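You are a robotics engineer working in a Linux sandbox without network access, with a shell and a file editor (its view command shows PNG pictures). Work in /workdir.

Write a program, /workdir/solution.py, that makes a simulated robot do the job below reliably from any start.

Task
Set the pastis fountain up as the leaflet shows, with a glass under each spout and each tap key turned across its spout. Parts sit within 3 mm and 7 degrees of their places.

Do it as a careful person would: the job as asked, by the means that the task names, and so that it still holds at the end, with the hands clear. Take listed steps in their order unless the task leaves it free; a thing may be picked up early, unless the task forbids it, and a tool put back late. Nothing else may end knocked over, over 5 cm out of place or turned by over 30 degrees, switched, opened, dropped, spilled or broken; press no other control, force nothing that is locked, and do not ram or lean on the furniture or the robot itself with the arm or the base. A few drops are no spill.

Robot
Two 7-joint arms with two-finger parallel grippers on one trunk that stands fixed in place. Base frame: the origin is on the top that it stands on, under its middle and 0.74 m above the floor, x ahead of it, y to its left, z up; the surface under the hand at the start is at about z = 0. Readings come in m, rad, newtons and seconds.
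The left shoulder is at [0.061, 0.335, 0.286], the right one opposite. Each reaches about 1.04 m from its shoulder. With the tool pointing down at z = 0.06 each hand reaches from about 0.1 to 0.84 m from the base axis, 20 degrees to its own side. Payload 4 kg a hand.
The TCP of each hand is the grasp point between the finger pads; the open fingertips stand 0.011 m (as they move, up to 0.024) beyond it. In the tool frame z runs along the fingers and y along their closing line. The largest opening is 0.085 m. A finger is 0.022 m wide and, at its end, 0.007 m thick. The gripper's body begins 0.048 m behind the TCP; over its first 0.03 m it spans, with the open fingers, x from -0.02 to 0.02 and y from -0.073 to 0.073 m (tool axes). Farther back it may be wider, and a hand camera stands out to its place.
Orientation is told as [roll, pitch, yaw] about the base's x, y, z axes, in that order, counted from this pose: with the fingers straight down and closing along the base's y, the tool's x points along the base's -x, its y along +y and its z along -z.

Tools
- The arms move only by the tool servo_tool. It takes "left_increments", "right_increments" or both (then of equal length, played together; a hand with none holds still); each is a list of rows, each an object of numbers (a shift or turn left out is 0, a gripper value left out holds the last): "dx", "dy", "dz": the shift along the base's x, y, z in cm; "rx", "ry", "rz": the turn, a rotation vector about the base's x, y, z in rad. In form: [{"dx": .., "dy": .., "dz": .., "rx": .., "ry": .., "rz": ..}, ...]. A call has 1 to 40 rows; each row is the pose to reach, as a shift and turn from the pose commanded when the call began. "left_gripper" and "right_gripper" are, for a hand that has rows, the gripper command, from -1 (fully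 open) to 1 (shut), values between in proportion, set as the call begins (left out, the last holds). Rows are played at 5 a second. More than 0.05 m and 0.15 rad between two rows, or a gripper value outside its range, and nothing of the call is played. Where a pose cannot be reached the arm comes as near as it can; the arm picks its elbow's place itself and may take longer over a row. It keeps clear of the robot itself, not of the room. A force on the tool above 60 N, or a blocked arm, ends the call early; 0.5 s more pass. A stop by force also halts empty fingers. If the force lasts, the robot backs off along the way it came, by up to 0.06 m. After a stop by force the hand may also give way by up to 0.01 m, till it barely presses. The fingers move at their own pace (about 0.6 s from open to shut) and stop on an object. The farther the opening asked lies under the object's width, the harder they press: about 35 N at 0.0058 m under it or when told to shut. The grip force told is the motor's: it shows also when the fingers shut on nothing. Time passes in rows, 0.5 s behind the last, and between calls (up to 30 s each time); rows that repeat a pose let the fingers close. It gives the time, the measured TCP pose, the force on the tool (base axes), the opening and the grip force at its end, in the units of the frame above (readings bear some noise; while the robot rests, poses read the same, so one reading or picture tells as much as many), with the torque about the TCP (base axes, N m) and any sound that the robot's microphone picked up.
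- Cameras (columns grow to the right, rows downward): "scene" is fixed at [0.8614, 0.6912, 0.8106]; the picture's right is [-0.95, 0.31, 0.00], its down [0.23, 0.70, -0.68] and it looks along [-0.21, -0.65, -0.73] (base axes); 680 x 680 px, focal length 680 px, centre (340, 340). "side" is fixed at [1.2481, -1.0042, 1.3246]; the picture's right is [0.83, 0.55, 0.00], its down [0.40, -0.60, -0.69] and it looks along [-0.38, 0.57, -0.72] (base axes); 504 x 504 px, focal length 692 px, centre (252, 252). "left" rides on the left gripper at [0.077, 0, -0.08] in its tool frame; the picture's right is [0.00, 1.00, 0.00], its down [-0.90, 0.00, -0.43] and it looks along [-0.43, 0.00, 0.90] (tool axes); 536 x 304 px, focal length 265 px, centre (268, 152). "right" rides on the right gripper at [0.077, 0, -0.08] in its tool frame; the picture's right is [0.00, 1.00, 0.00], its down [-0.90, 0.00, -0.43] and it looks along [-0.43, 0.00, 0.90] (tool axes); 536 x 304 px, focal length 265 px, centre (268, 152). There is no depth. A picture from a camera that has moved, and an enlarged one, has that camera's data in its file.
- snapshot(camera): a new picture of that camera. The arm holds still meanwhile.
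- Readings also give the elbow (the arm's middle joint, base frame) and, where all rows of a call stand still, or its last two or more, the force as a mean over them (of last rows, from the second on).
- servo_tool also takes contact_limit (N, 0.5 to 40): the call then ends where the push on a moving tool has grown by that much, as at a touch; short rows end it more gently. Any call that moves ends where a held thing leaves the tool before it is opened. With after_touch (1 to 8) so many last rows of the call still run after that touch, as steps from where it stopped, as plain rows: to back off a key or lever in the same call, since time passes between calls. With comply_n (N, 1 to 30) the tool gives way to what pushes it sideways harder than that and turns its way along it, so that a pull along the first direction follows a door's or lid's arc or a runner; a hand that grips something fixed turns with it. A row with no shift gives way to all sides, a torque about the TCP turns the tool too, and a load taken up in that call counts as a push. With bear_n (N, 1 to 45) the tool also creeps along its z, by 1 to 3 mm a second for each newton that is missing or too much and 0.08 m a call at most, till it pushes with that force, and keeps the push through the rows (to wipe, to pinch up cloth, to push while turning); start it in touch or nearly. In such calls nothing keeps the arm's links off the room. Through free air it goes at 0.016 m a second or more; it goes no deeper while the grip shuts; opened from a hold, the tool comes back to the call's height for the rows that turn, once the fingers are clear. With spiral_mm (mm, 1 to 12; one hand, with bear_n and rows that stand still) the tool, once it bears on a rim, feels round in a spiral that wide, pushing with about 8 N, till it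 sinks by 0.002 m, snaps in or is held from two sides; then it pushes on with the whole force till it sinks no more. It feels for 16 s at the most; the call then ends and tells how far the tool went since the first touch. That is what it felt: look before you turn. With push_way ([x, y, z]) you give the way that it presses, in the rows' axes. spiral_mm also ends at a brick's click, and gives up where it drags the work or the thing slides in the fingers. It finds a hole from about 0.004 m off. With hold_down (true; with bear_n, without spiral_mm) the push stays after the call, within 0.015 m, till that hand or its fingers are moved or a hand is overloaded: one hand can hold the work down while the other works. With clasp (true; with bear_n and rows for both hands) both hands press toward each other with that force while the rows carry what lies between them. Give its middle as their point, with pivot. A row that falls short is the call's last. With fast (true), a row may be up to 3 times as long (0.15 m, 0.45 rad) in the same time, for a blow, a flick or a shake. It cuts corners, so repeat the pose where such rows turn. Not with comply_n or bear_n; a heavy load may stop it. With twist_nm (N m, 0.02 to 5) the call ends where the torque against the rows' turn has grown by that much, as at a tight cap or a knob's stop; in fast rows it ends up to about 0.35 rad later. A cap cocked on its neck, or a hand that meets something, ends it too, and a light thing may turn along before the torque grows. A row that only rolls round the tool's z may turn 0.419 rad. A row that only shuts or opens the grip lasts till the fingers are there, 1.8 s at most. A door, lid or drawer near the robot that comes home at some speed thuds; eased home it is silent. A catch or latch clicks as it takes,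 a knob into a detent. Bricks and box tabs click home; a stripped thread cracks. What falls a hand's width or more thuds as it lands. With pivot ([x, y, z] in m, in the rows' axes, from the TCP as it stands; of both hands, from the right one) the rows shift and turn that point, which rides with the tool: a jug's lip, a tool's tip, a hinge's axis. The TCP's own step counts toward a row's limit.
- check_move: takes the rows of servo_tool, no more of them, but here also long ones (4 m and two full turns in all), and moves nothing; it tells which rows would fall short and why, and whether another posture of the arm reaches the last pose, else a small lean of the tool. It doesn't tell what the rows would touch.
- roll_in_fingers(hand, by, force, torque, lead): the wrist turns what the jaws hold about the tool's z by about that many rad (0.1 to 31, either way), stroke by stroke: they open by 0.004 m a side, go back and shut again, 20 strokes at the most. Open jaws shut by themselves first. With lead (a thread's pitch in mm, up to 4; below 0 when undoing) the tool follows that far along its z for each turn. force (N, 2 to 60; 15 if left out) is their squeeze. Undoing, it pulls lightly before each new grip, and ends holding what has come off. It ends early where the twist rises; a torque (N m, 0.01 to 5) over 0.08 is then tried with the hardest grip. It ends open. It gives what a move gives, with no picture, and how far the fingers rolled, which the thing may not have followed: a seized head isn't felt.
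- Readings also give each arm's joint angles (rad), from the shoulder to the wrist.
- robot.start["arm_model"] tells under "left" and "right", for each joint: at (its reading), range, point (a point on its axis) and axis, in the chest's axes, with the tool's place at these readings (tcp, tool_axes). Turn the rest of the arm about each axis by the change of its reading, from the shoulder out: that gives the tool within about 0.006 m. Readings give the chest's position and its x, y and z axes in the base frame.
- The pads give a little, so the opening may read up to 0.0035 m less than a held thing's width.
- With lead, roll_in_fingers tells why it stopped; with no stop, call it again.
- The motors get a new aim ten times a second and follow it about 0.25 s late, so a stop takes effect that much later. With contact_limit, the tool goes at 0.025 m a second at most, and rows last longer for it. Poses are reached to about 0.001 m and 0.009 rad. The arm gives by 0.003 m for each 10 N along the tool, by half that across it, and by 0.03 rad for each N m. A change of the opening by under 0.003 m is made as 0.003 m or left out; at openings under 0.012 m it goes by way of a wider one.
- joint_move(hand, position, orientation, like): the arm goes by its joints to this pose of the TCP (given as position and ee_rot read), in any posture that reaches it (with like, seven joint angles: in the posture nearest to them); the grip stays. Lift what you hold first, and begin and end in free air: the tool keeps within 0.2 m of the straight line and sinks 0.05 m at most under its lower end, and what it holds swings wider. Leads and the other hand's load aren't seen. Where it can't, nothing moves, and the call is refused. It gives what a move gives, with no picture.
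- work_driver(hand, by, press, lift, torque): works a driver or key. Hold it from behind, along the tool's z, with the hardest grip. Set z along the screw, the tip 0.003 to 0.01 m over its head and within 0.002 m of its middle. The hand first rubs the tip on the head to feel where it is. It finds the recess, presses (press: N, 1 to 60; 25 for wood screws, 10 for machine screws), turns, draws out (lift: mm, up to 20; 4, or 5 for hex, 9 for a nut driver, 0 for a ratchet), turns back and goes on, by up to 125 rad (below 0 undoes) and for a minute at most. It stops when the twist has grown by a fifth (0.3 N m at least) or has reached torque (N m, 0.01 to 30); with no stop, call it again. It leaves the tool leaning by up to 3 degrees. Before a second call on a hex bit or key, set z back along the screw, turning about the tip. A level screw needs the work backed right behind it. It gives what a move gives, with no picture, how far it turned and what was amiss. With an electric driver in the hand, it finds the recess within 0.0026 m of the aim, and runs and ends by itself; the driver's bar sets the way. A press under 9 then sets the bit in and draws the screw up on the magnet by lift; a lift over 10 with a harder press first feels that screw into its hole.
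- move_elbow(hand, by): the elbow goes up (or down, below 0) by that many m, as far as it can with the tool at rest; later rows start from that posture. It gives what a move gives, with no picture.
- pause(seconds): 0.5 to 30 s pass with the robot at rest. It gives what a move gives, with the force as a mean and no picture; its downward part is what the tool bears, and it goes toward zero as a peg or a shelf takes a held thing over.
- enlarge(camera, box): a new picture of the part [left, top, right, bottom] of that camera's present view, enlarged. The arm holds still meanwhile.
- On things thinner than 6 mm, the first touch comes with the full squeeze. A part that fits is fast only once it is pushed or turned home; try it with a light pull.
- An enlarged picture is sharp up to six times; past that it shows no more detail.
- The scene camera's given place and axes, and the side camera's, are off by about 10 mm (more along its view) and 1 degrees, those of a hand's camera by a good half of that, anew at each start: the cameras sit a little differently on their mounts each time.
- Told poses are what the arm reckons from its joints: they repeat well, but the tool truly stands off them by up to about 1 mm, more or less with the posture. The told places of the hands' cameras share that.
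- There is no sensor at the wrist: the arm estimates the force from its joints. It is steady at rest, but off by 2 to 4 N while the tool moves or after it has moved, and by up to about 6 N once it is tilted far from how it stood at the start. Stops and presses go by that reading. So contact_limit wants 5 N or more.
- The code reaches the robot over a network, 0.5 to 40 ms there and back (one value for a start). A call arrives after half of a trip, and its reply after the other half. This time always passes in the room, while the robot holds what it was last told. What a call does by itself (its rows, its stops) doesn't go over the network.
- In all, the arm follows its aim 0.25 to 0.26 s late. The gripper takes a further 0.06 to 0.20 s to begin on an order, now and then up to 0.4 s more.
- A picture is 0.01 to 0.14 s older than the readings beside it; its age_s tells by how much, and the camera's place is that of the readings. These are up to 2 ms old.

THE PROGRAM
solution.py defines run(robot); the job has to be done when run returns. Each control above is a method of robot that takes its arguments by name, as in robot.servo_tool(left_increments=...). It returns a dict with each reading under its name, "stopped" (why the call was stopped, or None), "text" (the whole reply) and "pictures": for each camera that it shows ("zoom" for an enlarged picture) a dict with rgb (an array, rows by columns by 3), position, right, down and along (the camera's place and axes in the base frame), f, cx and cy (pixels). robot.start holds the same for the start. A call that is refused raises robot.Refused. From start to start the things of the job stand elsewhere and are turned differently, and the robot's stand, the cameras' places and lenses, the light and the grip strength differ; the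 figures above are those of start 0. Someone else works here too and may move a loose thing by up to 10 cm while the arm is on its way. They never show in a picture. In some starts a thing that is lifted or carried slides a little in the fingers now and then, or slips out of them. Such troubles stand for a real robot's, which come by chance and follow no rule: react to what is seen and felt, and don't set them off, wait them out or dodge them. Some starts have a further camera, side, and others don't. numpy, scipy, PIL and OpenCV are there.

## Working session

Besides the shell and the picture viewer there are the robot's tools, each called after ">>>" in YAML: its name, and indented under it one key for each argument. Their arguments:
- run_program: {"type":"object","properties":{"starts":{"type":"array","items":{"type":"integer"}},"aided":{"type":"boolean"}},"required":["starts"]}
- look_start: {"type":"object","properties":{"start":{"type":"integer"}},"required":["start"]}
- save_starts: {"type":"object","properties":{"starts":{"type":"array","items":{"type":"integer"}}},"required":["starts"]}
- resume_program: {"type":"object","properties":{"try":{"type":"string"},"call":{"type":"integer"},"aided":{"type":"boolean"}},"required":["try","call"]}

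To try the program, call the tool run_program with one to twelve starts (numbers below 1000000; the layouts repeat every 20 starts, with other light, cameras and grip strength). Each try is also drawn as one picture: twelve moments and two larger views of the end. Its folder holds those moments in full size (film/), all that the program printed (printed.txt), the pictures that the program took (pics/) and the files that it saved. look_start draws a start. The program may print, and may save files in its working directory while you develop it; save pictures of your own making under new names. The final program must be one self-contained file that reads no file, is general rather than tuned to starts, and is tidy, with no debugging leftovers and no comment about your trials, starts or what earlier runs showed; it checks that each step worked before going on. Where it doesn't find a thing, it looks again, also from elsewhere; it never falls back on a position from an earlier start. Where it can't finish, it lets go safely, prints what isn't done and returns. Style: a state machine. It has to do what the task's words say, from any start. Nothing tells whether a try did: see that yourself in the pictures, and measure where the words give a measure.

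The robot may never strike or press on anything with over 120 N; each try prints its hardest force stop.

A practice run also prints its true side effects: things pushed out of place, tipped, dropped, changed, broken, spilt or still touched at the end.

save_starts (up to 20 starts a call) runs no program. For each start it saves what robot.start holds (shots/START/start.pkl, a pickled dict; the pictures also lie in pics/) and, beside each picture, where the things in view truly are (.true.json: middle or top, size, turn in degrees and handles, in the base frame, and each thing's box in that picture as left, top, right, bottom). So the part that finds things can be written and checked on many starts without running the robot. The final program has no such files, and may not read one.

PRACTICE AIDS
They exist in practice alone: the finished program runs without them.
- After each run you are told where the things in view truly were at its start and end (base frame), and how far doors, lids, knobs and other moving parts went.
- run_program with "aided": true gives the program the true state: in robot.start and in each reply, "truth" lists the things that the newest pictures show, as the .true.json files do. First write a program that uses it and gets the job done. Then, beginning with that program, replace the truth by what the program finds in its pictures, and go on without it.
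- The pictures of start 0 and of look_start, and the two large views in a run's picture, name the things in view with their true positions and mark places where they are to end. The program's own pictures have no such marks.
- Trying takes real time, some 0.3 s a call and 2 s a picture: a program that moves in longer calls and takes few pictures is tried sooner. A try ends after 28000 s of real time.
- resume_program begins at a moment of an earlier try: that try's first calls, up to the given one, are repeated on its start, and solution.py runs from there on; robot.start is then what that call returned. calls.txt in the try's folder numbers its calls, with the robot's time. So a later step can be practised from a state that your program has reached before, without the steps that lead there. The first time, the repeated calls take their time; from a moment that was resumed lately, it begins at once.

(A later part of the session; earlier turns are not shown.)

```bash
cd /workdir && cat build.sh && wc -l src/* && cat src/10_geom.py src/20_parts.py
```

```text
#!/bin/bash
cd /workdir
if [ "$1" = final ]; then cat src/[0-5]*.py > solution.py; else cat src/[0-5]*.py src/90_dev.py $1 > solution.py; fi
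python3 -c "import solution" && wc -l solution.py
  221 src/10_geom.py
  183 src/20_parts.py
  240 src/30_vision.py
  177 src/40_hand.py
  437 src/50_job.py
   50 src/90_dev.py
 1308 total
import copy
from dataclasses import dataclass

import cv2
import numpy as np
from scipy import ndimage
from scipy.optimize import least_squares
from scipy.spatial import ConvexHull
from scipy.spatial.transform import Rotation

MM = 1e-3
UP = np.array([0.0, 0.0, 1.0])
TOOL_DOWN = np.diag([-1.0, 1.0, -1.0])


# ---------------------------------------------------------------- geometry

def unit(v):
    return v / (np.linalg.norm(v, axis=-1, keepdims=True) + 1e-12)


def turn(vector):
    return Rotation.from_rotvec(vector).as_matrix()


def turn_z(angle):
    return turn(UP * angle)


def turn_between(start, end):
    return Rotation.from_matrix(end @ start.T).as_rotvec()


def wrap(angle, period):
    return (angle + period / 2) % period - period / 2


class Pose:
    """A rigid placement: origin p, and axes in the columns of R."""

    def __init__(self, p=(0, 0, 0), R=None):
        self.p = np.array(p, float)
        self.R = np.eye(3) if R is None else np.array(R, float)

    def __matmul__(self, other):
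        return Pose(self.apply(other.p), self.R @ other.R)

    def apply(self, points):
        return np.asarray(points) @ self.R.T + self.p

    def local(self, points):
        return (np.asarray(points) - self.p) @ self.R

    def inverse(self):
        return Pose(-self.p @ self.R, self.R.T)

    def shifted(self, by):
        return Pose(self.p + by, self.R)

    def turned(self, vector, about):
        return Pose(about + turn(vector) @ (self.p - about), turn(vector) @ self.R)

    def raised(self, height):
        return self.shifted(UP * height)

    @property
    def yaw(self):
        return np.arctan2(-self.R[0, 1], self.R[1, 1])

    @property
    def tilt(self):
        return np.arccos(np.clip(self.R[2, 2], -1, 1))


def upright(p, yaw=0.0):
    return Pose(p, turn_z(yaw))


def blend(start, end, share):
    return Pose(start.p + share * (end.p - start.p), turn(share * turn_between(start.R, end.R)) @ start.R)


def angle_between(a, b):
    return np.linalg.norm(turn_between(a.R, b.R))


def apart(a, b):
    """The distance between two poses, seen from above."""
    return np.linalg.norm((a.p - b.p)[:2])


# ---------------------------------------------------------------- shapes

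def spread(counts):
    """Cuts each piece into that many bits; gives each bit's piece, and its middle (0 to 1) along the piece."""
    piece = np.repeat(np.arange(len(counts)), counts)
    return piece, np.concatenate([(np.arange(n) + 0.5) / max(n, 1) for n in counts])


class Turned:
    """A body of revolution. The profile is (radius, height) in mm, counter-clockwise;
    a third entry marks a circle that shows as an edge also where it is no outline."""

    CELL = 0.25 * MM

    def __init__(self, profile, pose=None, clear=False, spacing=2.0):
        self.pose, self.clear = pose or Pose(), clear
        self.profile = np.array([q[:2] for q in profile], float) * MM
        self.crease = np.array([len(q) > 2 for q in profile])
        self.step = np.roll(self.profile, -1, 0) - self.profile
        self.normals = unit(np.c_[self.step[:, 1], -self.step[:, 0]])
        self.circle, share = spread(4 * np.ceil(self.profile[:, 0] * np.pi / 2 / (spacing * MM)).astype(int))
        self.outward = np.c_[np.cos(2 * np.pi * share), np.sin(2 * np.pi * share)]
        walls = (self.normals[:, 0] > 1e-6) * np.linalg.norm(self.step, axis=1)
        self.wall, self.share = spread(np.ceil(walls / (spacing * MM)).astype(int))
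        radius, height = self.profile[self.circle].T
        self.rims = np.c_[self.outward * radius[:, None], height]
        self.corners = self.pose.apply(self.rims)
        self.low = np.array([0.0, self.profile[:, 1].min()]) - 4 * self.CELL
        cells = (self.profile - self.low) / self.CELL
        cells[self.profile[:, 0] == 0, 0] = -4
        mask = np.zeros(np.ceil(cells.max(0))[::-1].astype(int) + 4, np.uint8)
        cv2.fillPoly(mask, [np.round((cells - 0.5) * 16).astype(np.int32)], 1, shift=4)
        self.mask = ndimage.distance_transform_edt(mask) > 2.1

    def inside(self, points):
        q = self.pose.local(points)
        col = (np.hypot(q[..., 0], q[..., 1]) - self.low[0]) / self.CELL
        row = (q[..., 2] - self.low[1]) / self.CELL
        return self.mask[np.clip(row, 0, self.mask.shape[0] - 1).astype(int),
                         np.clip(col, 0, self.mask.shape[1] - 1).astype(int)]

    def edges(self, eye):
        """Points and tangents along the circles and outlines that are edges, seen from the eye."""
        eye = self.pose.local(eye)
        sight = np.c_[self.outward @ eye[:2], np.full(len(self.rims), eye[2])] - self.profile[self.circle]
        before, after = ((sight * self.normals[i]).sum(1) > 0 for i in (self.circle - 1, self.circle))
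        shown = (before != after) | (self.crease[self.circle] & (before | self.clear))
        points, tangents = [self.rims[shown]], [self.outward[shown] @ [[0, 1, 0], [-1, 0, 0]]]
        start, step, normal = self.profile[self.wall], self.step[self.wall], self.normals[self.wall]
        cosine = (start[:, 0] - normal[:, 1] * (eye[2] - start[:, 1]) / normal[:, 0]) / (np.hypot(*eye[:2]) + 1e-9)
        shown = np.abs(cosine) < 1
        spot, step = (start + self.share[:, None] * step)[shown], step[shown]
        for side in (-1, 1):
            angle = np.arctan2(eye[1], eye[0]) + side * np.arccos(cosine[shown])
            outward = np.c_[np.cos(angle), np.sin(angle)]
            points.append(np.c_[outward * spot[:, :1], spot[:, 1]])
            tangents.append(unit(np.c_[outward * step[:, :1], step[:, 1]]))
        return self.pose.apply(np.vstack(points)), np.vstack(tangents) @ self.pose.R.T


class Block:
    """A convex body from its corners in mm."""

    clear = False

    def __init__(self, corners, creases=True, spacing=1.5):
        self.corners, self.creases = np.array(corners, float) * MM, creases
        hull = ConvexHull(self.corners)
        self.planes = hull.equations
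        points, tangents, faces = [], [], []
        for i, simplex in enumerate(hull.simplices):
            for k, j in enumerate(hull.neighbors[i]):
                if j > i and self.planes[i, :3] @ self.planes[j, :3] < 0.999:
                    a, b = self.corners[np.delete(simplex, k)]
                    count = int(np.linalg.norm(b - a) / (spacing * MM))
                    for n in range(count):
                        points.append(a + (b - a) * (n + 1) / (count + 1))
                        tangents.append(unit(b - a))
                        faces.append((i, j))
        self.points, self.tangents, self.faces = np.array(points), np.array(tangents), np.array(faces)

    def inside(self, points):
        return (points @ self.planes[:, :3].T + self.planes[:, 3]).max(-1) < -0.3 * MM

    def edges(self, eye):
        facing = (self.planes[:, :3] @ eye + self.planes[:, 3] > 0)[self.faces].sum(1)
        shown = (facing == 1) | (self.creases & (facing == 2))
        return self.points[shown], self.tangents[shown]


def box(xs, ys, zs):
    return [(x, y, z) for x in xs for y in ys for z in zs]


class Shape:
    """A part made of bodies; its origin is the middle of its underside."""

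    def __init__(self, *bodies):
        self.bodies = bodies
        self.corners = np.vstack([body.corners for body in bodies])
        self.middle = (self.corners.min(0) + self.corners.max(0)) / 2
        self.height = self.corners[:, 2].max()
        self.radius = np.linalg.norm(self.corners[:, :2], axis=1).max()
        self.core = np.linalg.norm(bodies[0].corners[:, :2], axis=1).max()
        self.opaque = [body for body in bodies if not body.clear]
        self.bounds = np.array([(body.corners.min(0), body.corners.max(0)) for body in self.opaque])

    def hides(self, points, eye):
        """Which of the points lie behind the opaque bodies, seen from the eye."""
        hidden = np.zeros(len(points), bool)
        if not self.opaque:
            return hidden
        way = unit(eye - points)
        walls = (self.bounds[:, :, None] - points) / (way + 1e-12)
        enters = np.maximum(walls.min(1).max(-1), 0.5 * MM)
        leaves = np.minimum(walls.max(1).min(-1), np.linalg.norm(eye - points, axis=1))
        for body, enter, leave in zip(self.opaque, enters, leaves):
            hit = np.flatnonzero((leave > enter) & ~hidden)
            if len(hit):
                steps = np.linspace(0, 1, int(np.clip((leave - enter)[hit].max() / (0.6 * MM), 4, 150)))
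                along = enter[hit, None] + (leave - enter)[hit, None] * steps
                hidden[hit] = body.inside(points[hit, None] + along[..., None] * way[hit, None]).any(1)
        return hidden

    def seen_from(self, eye, most=2000):
        """Points and tangents along the edges that show from the eye."""
        points, tangents = (np.vstack(column) for column in zip(*(body.edges(eye) for body in self.bodies)))
        pick = np.linspace(0, len(points) - 1, min(most, len(points))).astype(int)
        pick = pick[~self.hides(points[pick], eye)]
        return points[pick], tangents[pick]


# ---------------------------------------------------------------- the fountain's parts

TABLE, BOARD = 0.0, 12 * MM
QUARTER = np.pi / 2
DIAGONALS = [turn_z(QUARTER * (k + 0.5)) for k in range(4)]


def rod(start, end, radius):
    along = unit(end - start)
    across = unit(np.cross(along, [0.3, 0.7, 0.1]))
    length = np.linalg.norm(end - start)
    return Turned([(0, 0), (radius, 0), (radius, length), (0, length)],
                  Pose(start * MM, np.c_[across, np.cross(along, across), along]))


def foot_shape():
    ring = [(20.4, 16, 1), (23.9, 16, 1), (23.9, 20.6), (21.4, 20.6)]
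    return Shape(Turned([(0, 0), (114, 0), (114, 13.4), (112.4, 16), (0, 16)], spacing=4),
                 Turned([(0, 16), (27.9, 16, 1), (26.8, 19.5), (0, 19.5)]),
                 Block(box((-5.5, 5.5), (-5.5, 5.5), (19.5, 42.3))),
                 *(Turned(ring, Pose(R[:, 0] * 80 * MM)) for R in DIAGONALS))


def stem_shape():
    return Shape(Turned([(0, 0), (22, 0, 1), (22, 3.4), (14.1, 24.7), (7.9, 30.2), (12, 39.2), (12.9, 40.2),
                         (12, 41.2), (12, 55), (12.9, 56), (12, 57), (7.1, 76.6), (14, 85.6), (14, 88.7, 1),
                         (0, 88.7)]),
                 Block(box((-5.4, 5.4), (-5.4, 5.4), (88.7, 102)), spacing=1.0))


def glass_shape():
    return Shape(Turned([(0, 0), (18.4, 0), (19.1, 1.5), (19, 10), (21.8, 33.7, 1), (21.95, 35.1, 1),
                         (25.9, 74, 1), (24, 74, 1), (16.85, 11.8, 1), (0, 11.8)], clear=True))


def crown_shape():
    bodies = [Turned([(0, 0), (16.6, 0), (19, 3.3), (19, 15.2), (21, 22.2), (21, 25, 1), (9, 25), (9, 42),
                      (7, 46, 1), (0, 46)])]
    tap = [(0, 6), (8.95, 6), (8.95, 24, 1), (6.6, 24, 1), (5, 21), (5, 8), (0, 8)]
    for out in (R[:, 0] for R in DIAGONALS):
        bodies += [Turned(tap, Pose(out * 60 * MM)),
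                   rod(out * 17 + UP * 14, out * 53 + UP * 14, 3.7),
                   rod(out * 67 + UP * 14, out * 75.7 + UP * 13, 2.9),
                   rod(out * 77.9 + UP * 11.5, out * 80.1 + UP * 5, 2.9)]
    return Shape(*bodies)


def key_shape():
    wing = [(5, 2.9, 18.6), (13, 2.9, 26.9), (11.5, 2.9, 34.6), (10.3, 1.6, 36.9)]
    return Shape(Turned([(0, 0), (3.4, 0), (4.7, 2.6), (4.7, 16), (7.9, 16), (7.9, 17.7), (0, 19.5)], spacing=1.1),
                 Block([q for x, y, z in wing for q in box((-x, x), (-y, y), (z,))], creases=False, spacing=1.0))


def seal_shape():
    return Shape(Turned([(9.95, 0, 1), (21, 0, 1), (21, 5, 1), (9.95, 5, 1)]))


def globe_shape():
    slopes = np.linspace(-np.arccos(22.5 / 54.9), np.arccos(28 / 54.9), 17)
    belly = list(zip(54.9 * np.cos(slopes), 56.5 + 44.5 * np.sin(slopes)))
    return Shape(Turned([(9.55, 0), (22.5, 0), (22.5, 16, 1), (9.55, 16, 1)]),
                 Turned([(0, 16), *belly, (28, 110, 1), (25, 110, 1), (25, 95), (0, 95)], clear=True))


def strainer_shape():
    return Shape(Turned([(0, 0), (21, 0), (24.35, 5.5), (24.35, 28), (28.5, 28), (28.5, 30), (27, 30), (27, 41, 1),
                         (25, 41, 1), (25, 30), (22.4, 30), (22.4, 3.3), (0, 3.3)]))


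def lid_shape():
    return Shape(Turned([(0, 0), (22.3, 0), (24.15, 3.1), (24.15, 8), (29, 8), (29, 9), (20.2, 16), (4, 19.3),
                         (4, 23.2), (7.9, 24.2), (7.9, 32.5), (5.9, 35), (0, 35)]))


def is_brass(r, g, b):
    return b < 0.6 * g < 0.6 * r


def is_black(r, g, b):
    return max(r, g, b) < 90


def is_red(r, g, b):
    return r > 1.5 * max(g, b)


def is_steel(r, g, b):
    return b > 0.45 * r and b > 0.58 * g


def spots(radius, height):
    return np.array([turn_z(k * QUARTER / 2) @ [radius, 0, height] for k in range(8)]) * MM


@dataclass(eq=False)
class Kind:
    """A kind of part: how it looks, and how it is gripped and fitted. Lengths are in m."""

    name: str
    shape: Shape
    period: float = 0.0     # the turn after which it looks the same; 0 if it is round
    colour: tuple = ()      # a test of red, green and blue, and the spots where it holds
    plain: float = 0.7      # how well its edges agree with a picture of it, as a rule
    stands: float = BOARD   # the height of its underside where it is laid out
    width: float = 0.0      # across the fingers
    opening: float = 0.0    # of the fingers before and after the grip
    pinch: float = 0.0      # height of the fingertips over its underside
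    depth: float = 0.0      # how far it sinks from the mouth of its place to its seat
    play: float = 0.6 * MM  # how far it may be off its line as it enters
    stand_off: float = 0.0  # how far aside it is held so that its place shows
    drop: float = 0.0       # how far over its seat it is let go


FOOT = Kind("foot", foot_shape(), QUARTER, plain=0.85, stands=TABLE)
STEM = Kind("stem", stem_shape(), QUARTER, (is_brass, spots(6, 60)), 0.7,
            width=0.0121, opening=0.030, pinch=0.091, depth=0.0225, play=0.45 * MM, stand_off=0.035)
GLASS = Kind("glass", glass_shape(), 0, (), 0.6,
             width=0.0515, opening=0.070, pinch=0.062, depth=0.005, play=0.8 * MM, stand_off=0.045)
CROWN = Kind("crown", crown_shape(), QUARTER, (is_brass, spots(14, 22)), 0.65,
             width=0.0415, opening=0.060, pinch=0.013, depth=0.0137, play=0.45 * MM, stand_off=0.035)
KEY = Kind("tap key", key_shape(), np.pi, (is_black, spots(0.5, 30)), 0.7, stands=0.014,
           width=0.0059, opening=0.026, pinch=0.025, depth=0.016, stand_off=0.015, drop=1.2 * MM)
SEAL = Kind("seal", seal_shape(), 0, (is_red, spots(15.5, 4)), 0.85, stands=0.022,
            width=0.0418, opening=0.058, pinch=0.002, depth=0.021, stand_off=0.035)
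GLOBE = Kind("globe", globe_shape(), 0, (), 0.65,
             width=0.0573, opening=0.075, pinch=0.099, depth=0.016, stand_off=0.080)
STRAINER = Kind("strainer", strainer_shape(), 0, (is_steel, spots(12, 25)), 0.8,
                width=0.0573, opening=0.072, pinch=0.0315, depth=0.028, stand_off=0.050)
LID = Kind("lid", lid_shape(), 0, (is_brass, spots(21, 13)), 0.75,
           width=0.0161, opening=0.035, pinch=0.024, depth=0.008, stand_off=0.050, drop=0.3 * MM)
LOOSE_KINDS = (STEM, GLASS, CROWN, KEY, SEAL, GLOBE, STRAINER, LID)


@dataclass(eq=False)
class Place:
    """Where a part belongs: on which earlier place, and how it sits in that part's frame."""

    kind: Kind
    base: "Place"
    seat: Pose

    @property
    def on_foot(self):
        return self.base.on_foot @ self.seat if self.base else self.seat


def leaflet():
    """The places in the order of the leaflet's steps."""
    foot = Place(FOOT, None, Pose())
    stem = Place(STEM, foot, Pose(UP * 19.7 * MM))
    glasses = [Place(GLASS, foot, Pose(R @ [80 * MM, 0, 16 * MM])) for R in DIAGONALS]
    crown = Place(CROWN, stem, Pose(UP * 88.3 * MM))
    keys = [Place(KEY, crown, Pose(R @ [60 * MM, 0, 8 * MM], R @ turn_z(QUARTER))) for R in DIAGONALS]
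    seal = Place(SEAL, crown, Pose(UP * 25 * MM))
    globe = Place(GLOBE, crown, Pose(UP * 30 * MM))
    strainer = Place(STRAINER, globe, Pose(UP * 82 * MM))
    lid = Place(LID, strainer, Pose(UP * 33 * MM))
    return [foot, stem, *glasses, crown, *keys, seal, globe, strainer, lid]


@dataclass(eq=False)
class Part:
    """A part as it was last seen."""

    kind: Kind
    pose: Pose

    @property
    def corners(self):
        return self.pose.apply(self.kind.shape.corners)

    @property
    def middle(self):
        return self.pose.apply(self.kind.shape.middle)

    def overlaps(self, other):
        """Whether the two would fill the same room."""
        mine, theirs = self.kind.shape, other.kind.shape
        if np.linalg.norm((self.middle - other.middle)[:2]) < 0.6 * (mine.core + theirs.core):
            return self.corners[:, 2].min() < other.corners[:, 2].max() - 4 * MM
        return False
```

```bash
cd /workdir && cat src/30_vision.py
```

```text
# ---------------------------------------------------------------- seeing

class View:
    """A picture, the place of its camera, and the pixels that the hand's own load and fingers cover."""

    def __init__(self, picture, mount=None):
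        axes = np.c_[picture["right"], picture["down"], picture["along"]]
        self.told = Pose(picture["position"], Rotation.from_matrix(axes).as_matrix())
        self.mount = mount or Pose()
        self.focal, self.centre = picture["f"], np.array([picture["cx"], picture["cy"]])
        self.image = cv2.GaussianBlur(picture["rgb"].astype(np.float32), (0, 0), 0.6)
        self.free = np.zeros(self.image.shape[:2], np.uint8)
        self.free[3:-3, 3:-3] = 1
        self.grains = {}

    @property
    def pose(self):
        return self.told @ self.mount

    def project(self, points):
        q = self.pose.local(points)
        return self.centre + self.focal * q[..., :2] / np.maximum(q[..., 2:], 0.005)

    def scale(self, point):
        """Pixels for each m, at that point."""
        return self.focal / max(self.pose.local(point)[2], 0.02)

    def covered(self, outlines, margin=0.5 * MM):
        """The same view, less the pixels behind each of these sets of points."""
        view = copy.copy(self)
        view.free = self.free.copy()
        for points in outlines:
            hull = cv2.convexHull(np.round(self.project(points)).astype(np.int32))
            cv2.fillConvexPoly(view.free, hull, 0)
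            cv2.polylines(view.free, [hull], True, 0, max(3, round(2 * margin * self.scale(points.mean(0)))))
        return view

    def cells(self, pixels):
        rows, cols = self.free.shape
        return np.clip(pixels[..., 1], 0, rows - 1).astype(int), np.clip(pixels[..., 0], 0, cols - 1).astype(int)

    def shows(self, points):
        return self.free[self.cells(self.project(points))] > 0

    def normals(self, points, tangents):
        along = unit(self.project(points + tangents * 1e-4) - self.project(points))
        return np.c_[-along[:, 1], along[:, 0]]

    def edges_of(self, shape, pose, others=()):
        """The edge points of a shape that should show in this view, and their normals in the picture."""
        eye = self.pose.p
        points, tangents = shape.seen_from(pose.local(eye))
        points, tangents = pose.apply(points), tangents @ pose.R.T
        keep = self.shows(points)
        for other in others:
            keep[keep] = ~other.kind.shape.hides(other.pose.local(points[keep]), other.pose.local(eye))
        return points[keep], self.normals(points[keep], tangents[keep])

    def grain(self, blur):
        """For each pixel a complex number: its angle is twice that of the edge there, its size (0 to 1)
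        tells how plain that edge is."""
        blur = round(float(np.clip(blur, 0.7, 6.0)), 1)
        if blur not in self.grains:
            gx, gy = (cv2.Sobel(self.image, cv2.CV_32F, dx, 1 - dx, scale=1 / 8) for dx in (1, 0))
            xx, yy, xy = (cv2.GaussianBlur(g.sum(-1), (0, 0), blur) for g in (gx * gx, gy * gy, gx * gy))
            self.grains[blur] = (xx - yy + 2j * xy) / (xx + yy + 3 * np.percentile(xx + yy, 30) + 4)
        return self.grains[blur]

    def edge_offsets(self, points, normals, window):
        """How many pixels along its normal the picture's edge lies from each point, and a weight for each."""
        steps = np.arange(-window - 1.5, window + 1.51, 0.5)
        sideways = np.array([-1.5, 0, 1.5])[:, None] * (normals[:, None, None, ::-1] * [1, -1])
        probes = self.project(points)[:, None, None] + steps[:, None, None] * normals[:, None, None] + sideways
        probes = (probes - 0.5).astype(np.float32).reshape(len(points), -1, 2)
        strips = cv2.remap(self.image, probes, None, cv2.INTER_LINEAR, borderMode=cv2.BORDER_REPLICATE)
        strips = strips.reshape(len(points), len(steps), 3, 3).mean(2)
        slope = np.linalg.norm(strips[:, 2:] - strips[:, :-2], axis=-1)
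        before, here, after, steps = slope[:, :-2], slope[:, 1:-1], slope[:, 2:], steps[2:-2]
        merit = here * ((here >= before) & (here > after)) * np.exp(-0.5 * (steps / (0.6 * window)) ** 2)
        best = np.arange(len(points)), merit.argmax(1)
        a, b, c = before[best], here[best], after[best]
        offsets = steps[best[1]] + 0.25 * (a - c) / np.minimum(a - 2 * b + c, -1e-6)
        return np.where(merit[best] > 2, offsets, 0), np.where(merit[best] > 2, b / (b + 12), 0)


def scan(shape, pose, shifts, views, blur, others=(), samples=160, least=0.75):
    """For each shift of the pose: how well (-1 to 1) the shape's edges run along edges in the views.
    It counts against a pose if less than the least share of its edges shows."""
    total, count = np.zeros(len(shifts)), np.zeros(len(shifts))
    for view in views:
        eye = view.pose.p
        points, tangents = shape.seen_from(pose.local(eye), samples)
        points, tangents = pose.apply(points), tangents @ pose.R.T
        open_to_view = np.ones(len(points), bool)
        for other in others:
            open_to_view &= ~other.kind.shape.hides(other.pose.local(points), other.pose.local(eye))
        across = np.conj(view.normals(points, tangents) @ [1, 1j]) ** 2
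        cells = view.cells(view.project(points + shifts[:, None]))
        seen = view.free[cells] * open_to_view
        grain = view.grain(blur * view.scale(pose.apply(shape.middle)))
        total += ((grain[cells] * across).real * seen).mean(1)
        count += seen.mean(1)
    return total / np.maximum(count, least * len(views))


def agreement(shape, pose, views, others=(), least=0.75):
    return scan(shape, pose, np.zeros((1, 3)), views, 0.0, others, 800, least)[0]


def sweep(shape, poses, shifts, views, blur, others=(), least=0.75):
    """Of these poses, each with each of the shifts, the one that agrees best with the views."""
    scores = np.array([scan(shape, pose, shifts, views, blur, others, 400, least) for pose in poses])
    which, shift = np.unravel_index(scores.argmax(), scores.shape)
    return poses[which].shifted(shifts[shift])


def fit(shape, pose, views, slack, reach=3 * MM, others=(), axes=np.eye(3)):
    """The pose that lays the shape's edges on those of the views, which are sought within a reach.
    slack is the likely error of the given pose: three shifts along the axes and three turns about them."""
    prior, frame = pose, np.kron(np.eye(2), axes)
    stiffness = frame @ np.diag(np.asarray(slack, float) ** -2) @ frame.T
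    for window in reach * np.array([1, 0.7, 0.4, 0.25, 0.15]):
        rows, gaps, weights, widths = [], [], [], []
        for view in views:
            points, normals = view.edges_of(shape, pose, others)
            if len(points):
                pixels = max(2.0, window * view.scale(pose.apply(shape.middle)))
                offsets, strengths = view.edge_offsets(points, normals, pixels)
                q = view.pose.local(points)
                push = view.focal / q[:, 2:] * np.c_[normals, -(normals * q[:, :2]).sum(1) / q[:, 2]] @ view.pose.R.T
                rows.append(np.c_[push, np.cross(points - pose.p, push)])
                gaps.append(offsets)
                weights.append(strengths)
                widths.append(np.full(len(points), pixels / 4))
        if not rows:
            break
        rows, gaps, weights, widths = (np.concatenate(column) for column in (rows, gaps, weights, widths))
        drift = np.r_[pose.p - prior.p, turn_between(prior.R, pose.R)]
        step = np.zeros(6)
        for _ in range(10):
            trust = 0.2 * weights / (1 + ((rows @ step - gaps) / widths) ** 2)
            step = np.linalg.solve(rows.T @ (trust[:, None] * rows) + stiffness,
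                                   rows.T @ (trust * gaps) - stiffness @ drift)
        pose = Pose(pose.p + step[:3], turn(step[3:]) @ pose.R)
    return pose


def solve_mount(views, poses):
    """The mount that makes the poses of the foot in these views one upright pose on the table; and that pose."""
    seen = [view.pose.inverse() @ pose for view, pose in zip(views, poses)]

    def unpack(x):
        return Pose(x[:3], turn(x[3:6])), upright([x[6], x[7], TABLE], x[8])

    def misfit(x):
        mount, foot = unpack(x)
        errors = [x[:3] / (6 * MM), x[3:6] / 0.012]
        for view, relative in zip(views, seen):
            pose = view.told @ mount @ relative
            errors += [(pose.p - foot.p) / (0.4 * MM), turn_between(foot.R, pose.R) / 0.002]
        return np.concatenate(errors)

    first = np.r_[np.zeros(6), poses[0].p[:2], poses[0].yaw]
    return unpack(least_squares(misfit, first, x_scale=MM, loss="soft_l1", f_scale=2).x)


def grid(half, step):
    line = np.arange(-half + step / 2, half, step)
    return np.array([(x, y, 0) for x in line for y in line])


def standing(shift, yaw=0.2, height=0.1 * MM):
    """The slack of a part that stands upright."""
    return np.array([shift, shift, height, 1e-4, 1e-4, yaw])


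def has_colour(part, views):
    """Whether the part has its colour in most of the views that show it."""
    if not part.kind.colour:
        return True
    test, points = part.kind.colour[0], part.pose.apply(part.kind.colour[1])
    votes = [test(*np.median(view.image[view.cells(view.project(points[shown]))], axis=0))
             for view in views for shown in [view.shows(points)] if shown.any()]
    return 2 * sum(votes) >= len(votes)


def likeness(part, views, others=(), least=0.75):
    """How well the views agree with a part: about 1 where it is, and under a half where it is not."""
    return agreement(part.kind.shape, part.pose, views, others, least) / part.kind.plain


def refine(part, views, others=(), least=0.75):
    """The exact pose of a part that rests on something, from a pose that is some mm off."""
    kind, shape = part.kind, part.kind.shape
    yaws = np.arange(-3, 4) * 1.5 * MM / shape.radius if kind.period else [0.0]
    poses = [part.pose.turned(UP * yaw, part.middle) for yaw in yaws]
    pose = sweep(shape, poses, grid(8 * MM, 0.5 * MM), views, 0.4 * MM, others, least)
    if kind is STEM:
        poses = [pose.turned(pose.R[:, 2] * yaw, pose.p) for yaw in np.arange(0, QUARTER, 0.05)]
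        pose = sweep(Shape(shape.bodies[1]), poses, np.zeros((1, 3)), views, 0.0)
    return fit(shape, pose, views, standing(2 * MM, 0.05 if kind.period else 1e-4), 1.5 * MM, others)


def refine_held(part, view, tool):
    """The likeness and the pose of a part that may have slid between the fingers of a tool."""
    kind, finds = part.kind, []
    sinks = [0.0] if kind is KEY else np.arange(-4, 8, 0.5)
    slides = np.array([(x, 0, z) for x in np.arange(-12, 12, 0.5) for z in sinks]) * MM @ tool.R.T
    slack = [2 * MM, 1 * MM, 0.3 * MM if kind is KEY else 2 * MM, 0.02, 0.02, 0.02 if kind.period else 1e-4]
    for start in (part.pose, sweep(kind.shape, [part.pose], slides, [view], 0.5 * MM, (), 0.3)):
        pose = fit(kind.shape, start, [view], slack, 2 * MM, (), tool.R)
        finds.append((likeness(Part(kind, pose), [view], (), 0.3), pose))
    return finds[int(finds[1][0] > finds[0][0] + 0.1)]


def search(kind, views, centre, half, heights, others=(), most=6, least=0.75):
    """The likeliest standing parts of a kind in a square about a point, as (likeness, part), the best first."""
    tile = min(half, 0.04)
    step = min(max(2.5 * MM, kind.shape.radius / 25), tile / 4)
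    yaws = np.arange(0, kind.period or 0.1, np.clip(2.5 * step / kind.shape.radius, 0.1, 0.4))
    shifts, peaks = grid(tile, step), []
    side = round(np.sqrt(len(shifts)))
    for middle in grid(tile * np.ceil(half / tile), 2 * tile) + [*centre[:2], 0]:
        near = [view for view in views if view.shows(middle + grid(1.5 * tile, tile)).any()]
        for height in heights if near else ():
            poses = [upright(middle + UP * height, yaw) for yaw in yaws]
            scores = np.array([scan(kind.shape, pose, shifts, near, 0.6 * step, least=least) for pose in poses])
            best = scores.max(0)
            for i in np.flatnonzero(best == ndimage.maximum_filter(best.reshape(side, side), 7).ravel()):
                peaks.append((best[i], Part(kind, poses[scores[:, i].argmax()].shifted(shifts[i]))))
    parts = []
    for _, part in sorted(peaks, key=lambda peak: -peak[0])[:40 * most]:
        if (len(parts) < most and all(np.linalg.norm(part.pose.p - other.pose.p) > 6 * MM for other in parts)
                and has_colour(part, views) and not any(part.overlaps(other) for other in others)):
            parts.append(part)
    for part in parts:
        part.pose = fit(kind.shape, part.pose, views, standing(0.01, 0.3 if kind.period else 1e-4), others=others)
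    return sorted(((likeness(part, views, others, least), part) for part in parts), key=lambda find: -find[0])
```

```bash
cd /workdir && cat src/40_hand.py
```

```text
# ---------------------------------------------------------------- moving

FULL_OPENING = 0.085
TOUCH = 6.0
POSTURE = [-0.4, 0.5, -0.9, 1.5, 0.4, 1.4, 2.4]


class Trouble(Exception):
    """A step did not go as it should."""


def fingertip(width):
    """How far the fingertips stand beyond the TCP at that opening."""
    swing = (width / 2 - 0.005) / 0.057
    return 0.024 - 0.0526 * (1 - np.sqrt(1 - swing ** 2))


def finger_blocks(width):
    """The corners, in the tool frame, of three convex pieces for each finger."""
    tip, half = fingertip(width) / MM, width / 2 / MM
    pieces = [box((-11, 11), (half, half + 8), (tip - 39, tip - 0.5)),
              box((-9, 9), (half + 6, half + 16), (tip - 45, tip - 6)),
              box((-20, 20), (half + 1, half + 22), (tip - 38,)) + box((-20, 20), (5, 74), (-50,))]
    return [np.array(piece) * [MM, side * MM, MM] for piece in pieces for side in (-1, 1)]


def room(points, opening):
    """How far the nearest of these points, in the tool frame, lies from the hand or from its way up."""
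    half = opening / 2
    pieces = np.array([(0, 0.011, half + 0.016, fingertip(opening)), (0, 0.02, half + 0.035, -0.02),
                       (0, 0.04, 0.075, -0.045), (0.077, 0.025, 0.045, -0.06)])[:, :, None]
    middle, depth, breadth, bottom = pieces.transpose(1, 0, 2)
    x, y, z = points.T
    return np.max([np.abs(x - middle) - depth, np.abs(y) - breadth, z - bottom], axis=0).min()


def pointing_down(position, yaw):
    return Pose(position, turn_z(yaw) @ TOOL_DOWN)


class Hand:
    """One arm with its gripper and camera. readings is shared between the hands."""

    def __init__(self, robot, side, readings):
        self.robot, self.side, self.readings = robot, side, readings
        self.sign = 1 if side == "left" else -1
        self.aim = self.pose
        self.load = None
        self.mount = Pose()
        self.camera = View(robot.start["pictures"][side])
        self.lens = self.pose.inverse() @ self.camera.told
        model = robot.start["arm_model"][side]
        joints = np.array(model["point"])
        self.shoulder = joints[1] + robot.start["chest position"]
        self.wrist = -UP * np.linalg.norm(joints[5] - model["tcp"])
        self.reach = np.linalg.norm(joints[3] - joints[1]) + np.linalg.norm(joints[5] - joints[3]) - 0.008
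        self.rest = pointing_down(self.shoulder + [0.42, self.sign * 0.08, 0.03], self.sign * 0.8)

    def read(self, name):
        return np.array(self.readings[f"{self.side}_{name}"])

    @property
    def pose(self):
        return Pose(self.read("position"), Rotation.from_euler("xyz", self.read("ee_rot")).as_matrix() @ TOOL_DOWN)

    @property
    def width(self):
        return float(self.read("width"))

    @property
    def holds(self):
        return self.width > self.load.kind.width - 3 * MM and self.read("grasp_force") > 2

    @property
    def load_pose(self):
        return self.pose @ self.load.pose

    def yaw_of(self, pose):
        """The tool's yaw, counted within this wrist's range."""
        return self.sign * QUARTER + wrap(pose.yaw - self.sign * QUARTER, 2 * np.pi)

    def reaches(self, pose):
        return (np.linalg.norm(pose.apply(self.wrist) - self.shoulder) < self.reach
                and -0.25 < self.sign * self.yaw_of(pose) < np.pi + 0.25)

    def within_reach(self, pose):
        """The pose, drawn toward the shoulder on its level as far as is needed to reach it."""
        arm = pose.apply(self.wrist) - self.shoulder
        excess = np.linalg.norm(arm[:2]) - np.sqrt(self.reach ** 2 - arm[2] ** 2)
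        return pose.shifted(-unit(arm * [1, 1, 0]) * max(0.0, excess))

    def play(self, poses, opening=None, **options):
        """Goes through the poses, one for each row. Tells why the robot stopped early, if it did."""
        steps = [np.r_[(pose.p - self.aim.p) * 100, turn_between(self.aim.R, pose.R)] for pose in poses]
        options[f"{self.side}_increments"] = [dict(zip(("dx", "dy", "dz", "rx", "ry", "rz"), map(float, step)))
                                              for step in steps]
        if opening is not None:
            options[f"{self.side}_gripper"] = float(np.clip(1 - 2 * opening / FULL_OPENING, -1, 1))
        reply = self.robot.servo_tool(**options)
        self.readings.update(reply)
        exact = not reply["stopped"] and "bear_n" not in options and np.linalg.norm(self.pose.p - poses[-1].p) < 4 * MM
        self.aim = blend(poses[-1], self.pose, 0.25) if exact else self.pose
        if self.load and not self.holds:
            raise Trouble(f"the {self.load.kind.name} has left the fingers")
        return reply["stopped"]

    def line(self, start, goal, stride):
        """Rows from one pose to another that begin and end gently."""
        spin = self.yaw_of(goal) - self.yaw_of(start)
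        unspun = Pose(goal.p, turn_z(-spin) @ goal.R)
        rows = max(np.linalg.norm(goal.p - start.p) / stride,
                   (abs(spin) + np.linalg.norm(turn_between(start.R, unspun.R))) / 0.11)
        shares = np.linspace(0, 1, int(np.ceil(1.3 * rows + 1e-6)) + 1)[1:]
        poses = []
        for share in shares - 0.3 * np.sin(2 * np.pi * shares) / (2 * np.pi):
            pose = blend(start, unspun, share)
            poses.append(Pose(pose.p, turn_z(spin * share) @ pose.R))
        return poses

    def go(self, *goals, opening=None):
        """Moves through free air by way of these poses, and comes to rest."""
        poses = [self.aim]
        for goal in goals:
            poses += self.line(poses[-1], goal, 0.025 if self.load else 0.04)
        poses = poses[1:] + [goals[-1]]
        for first in range(0, len(poses), 24):
            stopped = self.play(poses[first:first + 24], opening)
            if stopped or np.linalg.norm(self.pose.p - poses[:first + 24][-1].p) > 5 * MM:
                raise Trouble(f"the {self.side} hand did not get there: {stopped or 'out of reach'}")

    def feel(self, goal, stride=4 * MM):
        """Moves slowly to a pose; tells whether it touched something on the way."""
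        poses = self.line(self.aim, goal, max(stride, np.linalg.norm(goal.p - self.aim.p) / 28))
        return bool(self.play(poses + [goal], contact_limit=TOUCH))

    def set_fingers(self, opening):
        self.play([self.aim], opening)

    def let_go(self, opening):
        self.load = None
        self.set_fingers(opening)

    def unwind(self):
        """Brings an arm that is wound the other way round into its usual posture, high over the table."""
        if np.abs(self.read("joint angles") - POSTURE).max() > 2.5:
            high = pointing_down(self.shoulder + [0.46, 0, 0.14], 0.0)
            self.go(self.aim.raised(high.p[2] - self.aim.p[2]), high)
            self.readings.update(self.robot.joint_move(hand=self.side, position=high.p.tolist(),
                                                       orientation=[0, 0, 0], like=POSTURE))
            self.aim = self.pose

    def zoom(self, points, margin):
        """An enlarged view of some points, with a margin about them."""
        self.camera.told, self.camera.mount = self.pose @ self.lens, self.mount
        pixels, size = self.camera.project(points), np.array(self.camera.free.shape[::-1])
        half = np.ptp(pixels, axis=0) / 2 + margin * self.camera.scale(points.mean(0))
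        half = np.clip(max(half / size), 1 / 12, 0.5) * size
        middle = np.clip((pixels.min(0) + pixels.max(0)) / 2, half, size - half)
        corners = [int(round(v)) for v in (*(middle - half), *(middle + half))]
        return self.view_of(self.robot.enlarge(camera=self.side, box=corners)["pictures"]["zoom"])

    def look(self, part):
        return self.zoom(part.corners, 10 * MM)

    def look_near(self, point, radius):
        return self.zoom(point[None], radius)

    def look_around(self):
        return self.view_of(self.robot.snapshot(camera=self.side)["pictures"][self.side])

    def view_of(self, picture):
        return View(picture, self.mount).covered(self.pose.apply(block) for block in finger_blocks(self.width))

    def past_load(self, view):
        return view.covered((self.load_pose.apply(body.corners) for body in self.load.kind.shape.bodies), 4 * MM)
```

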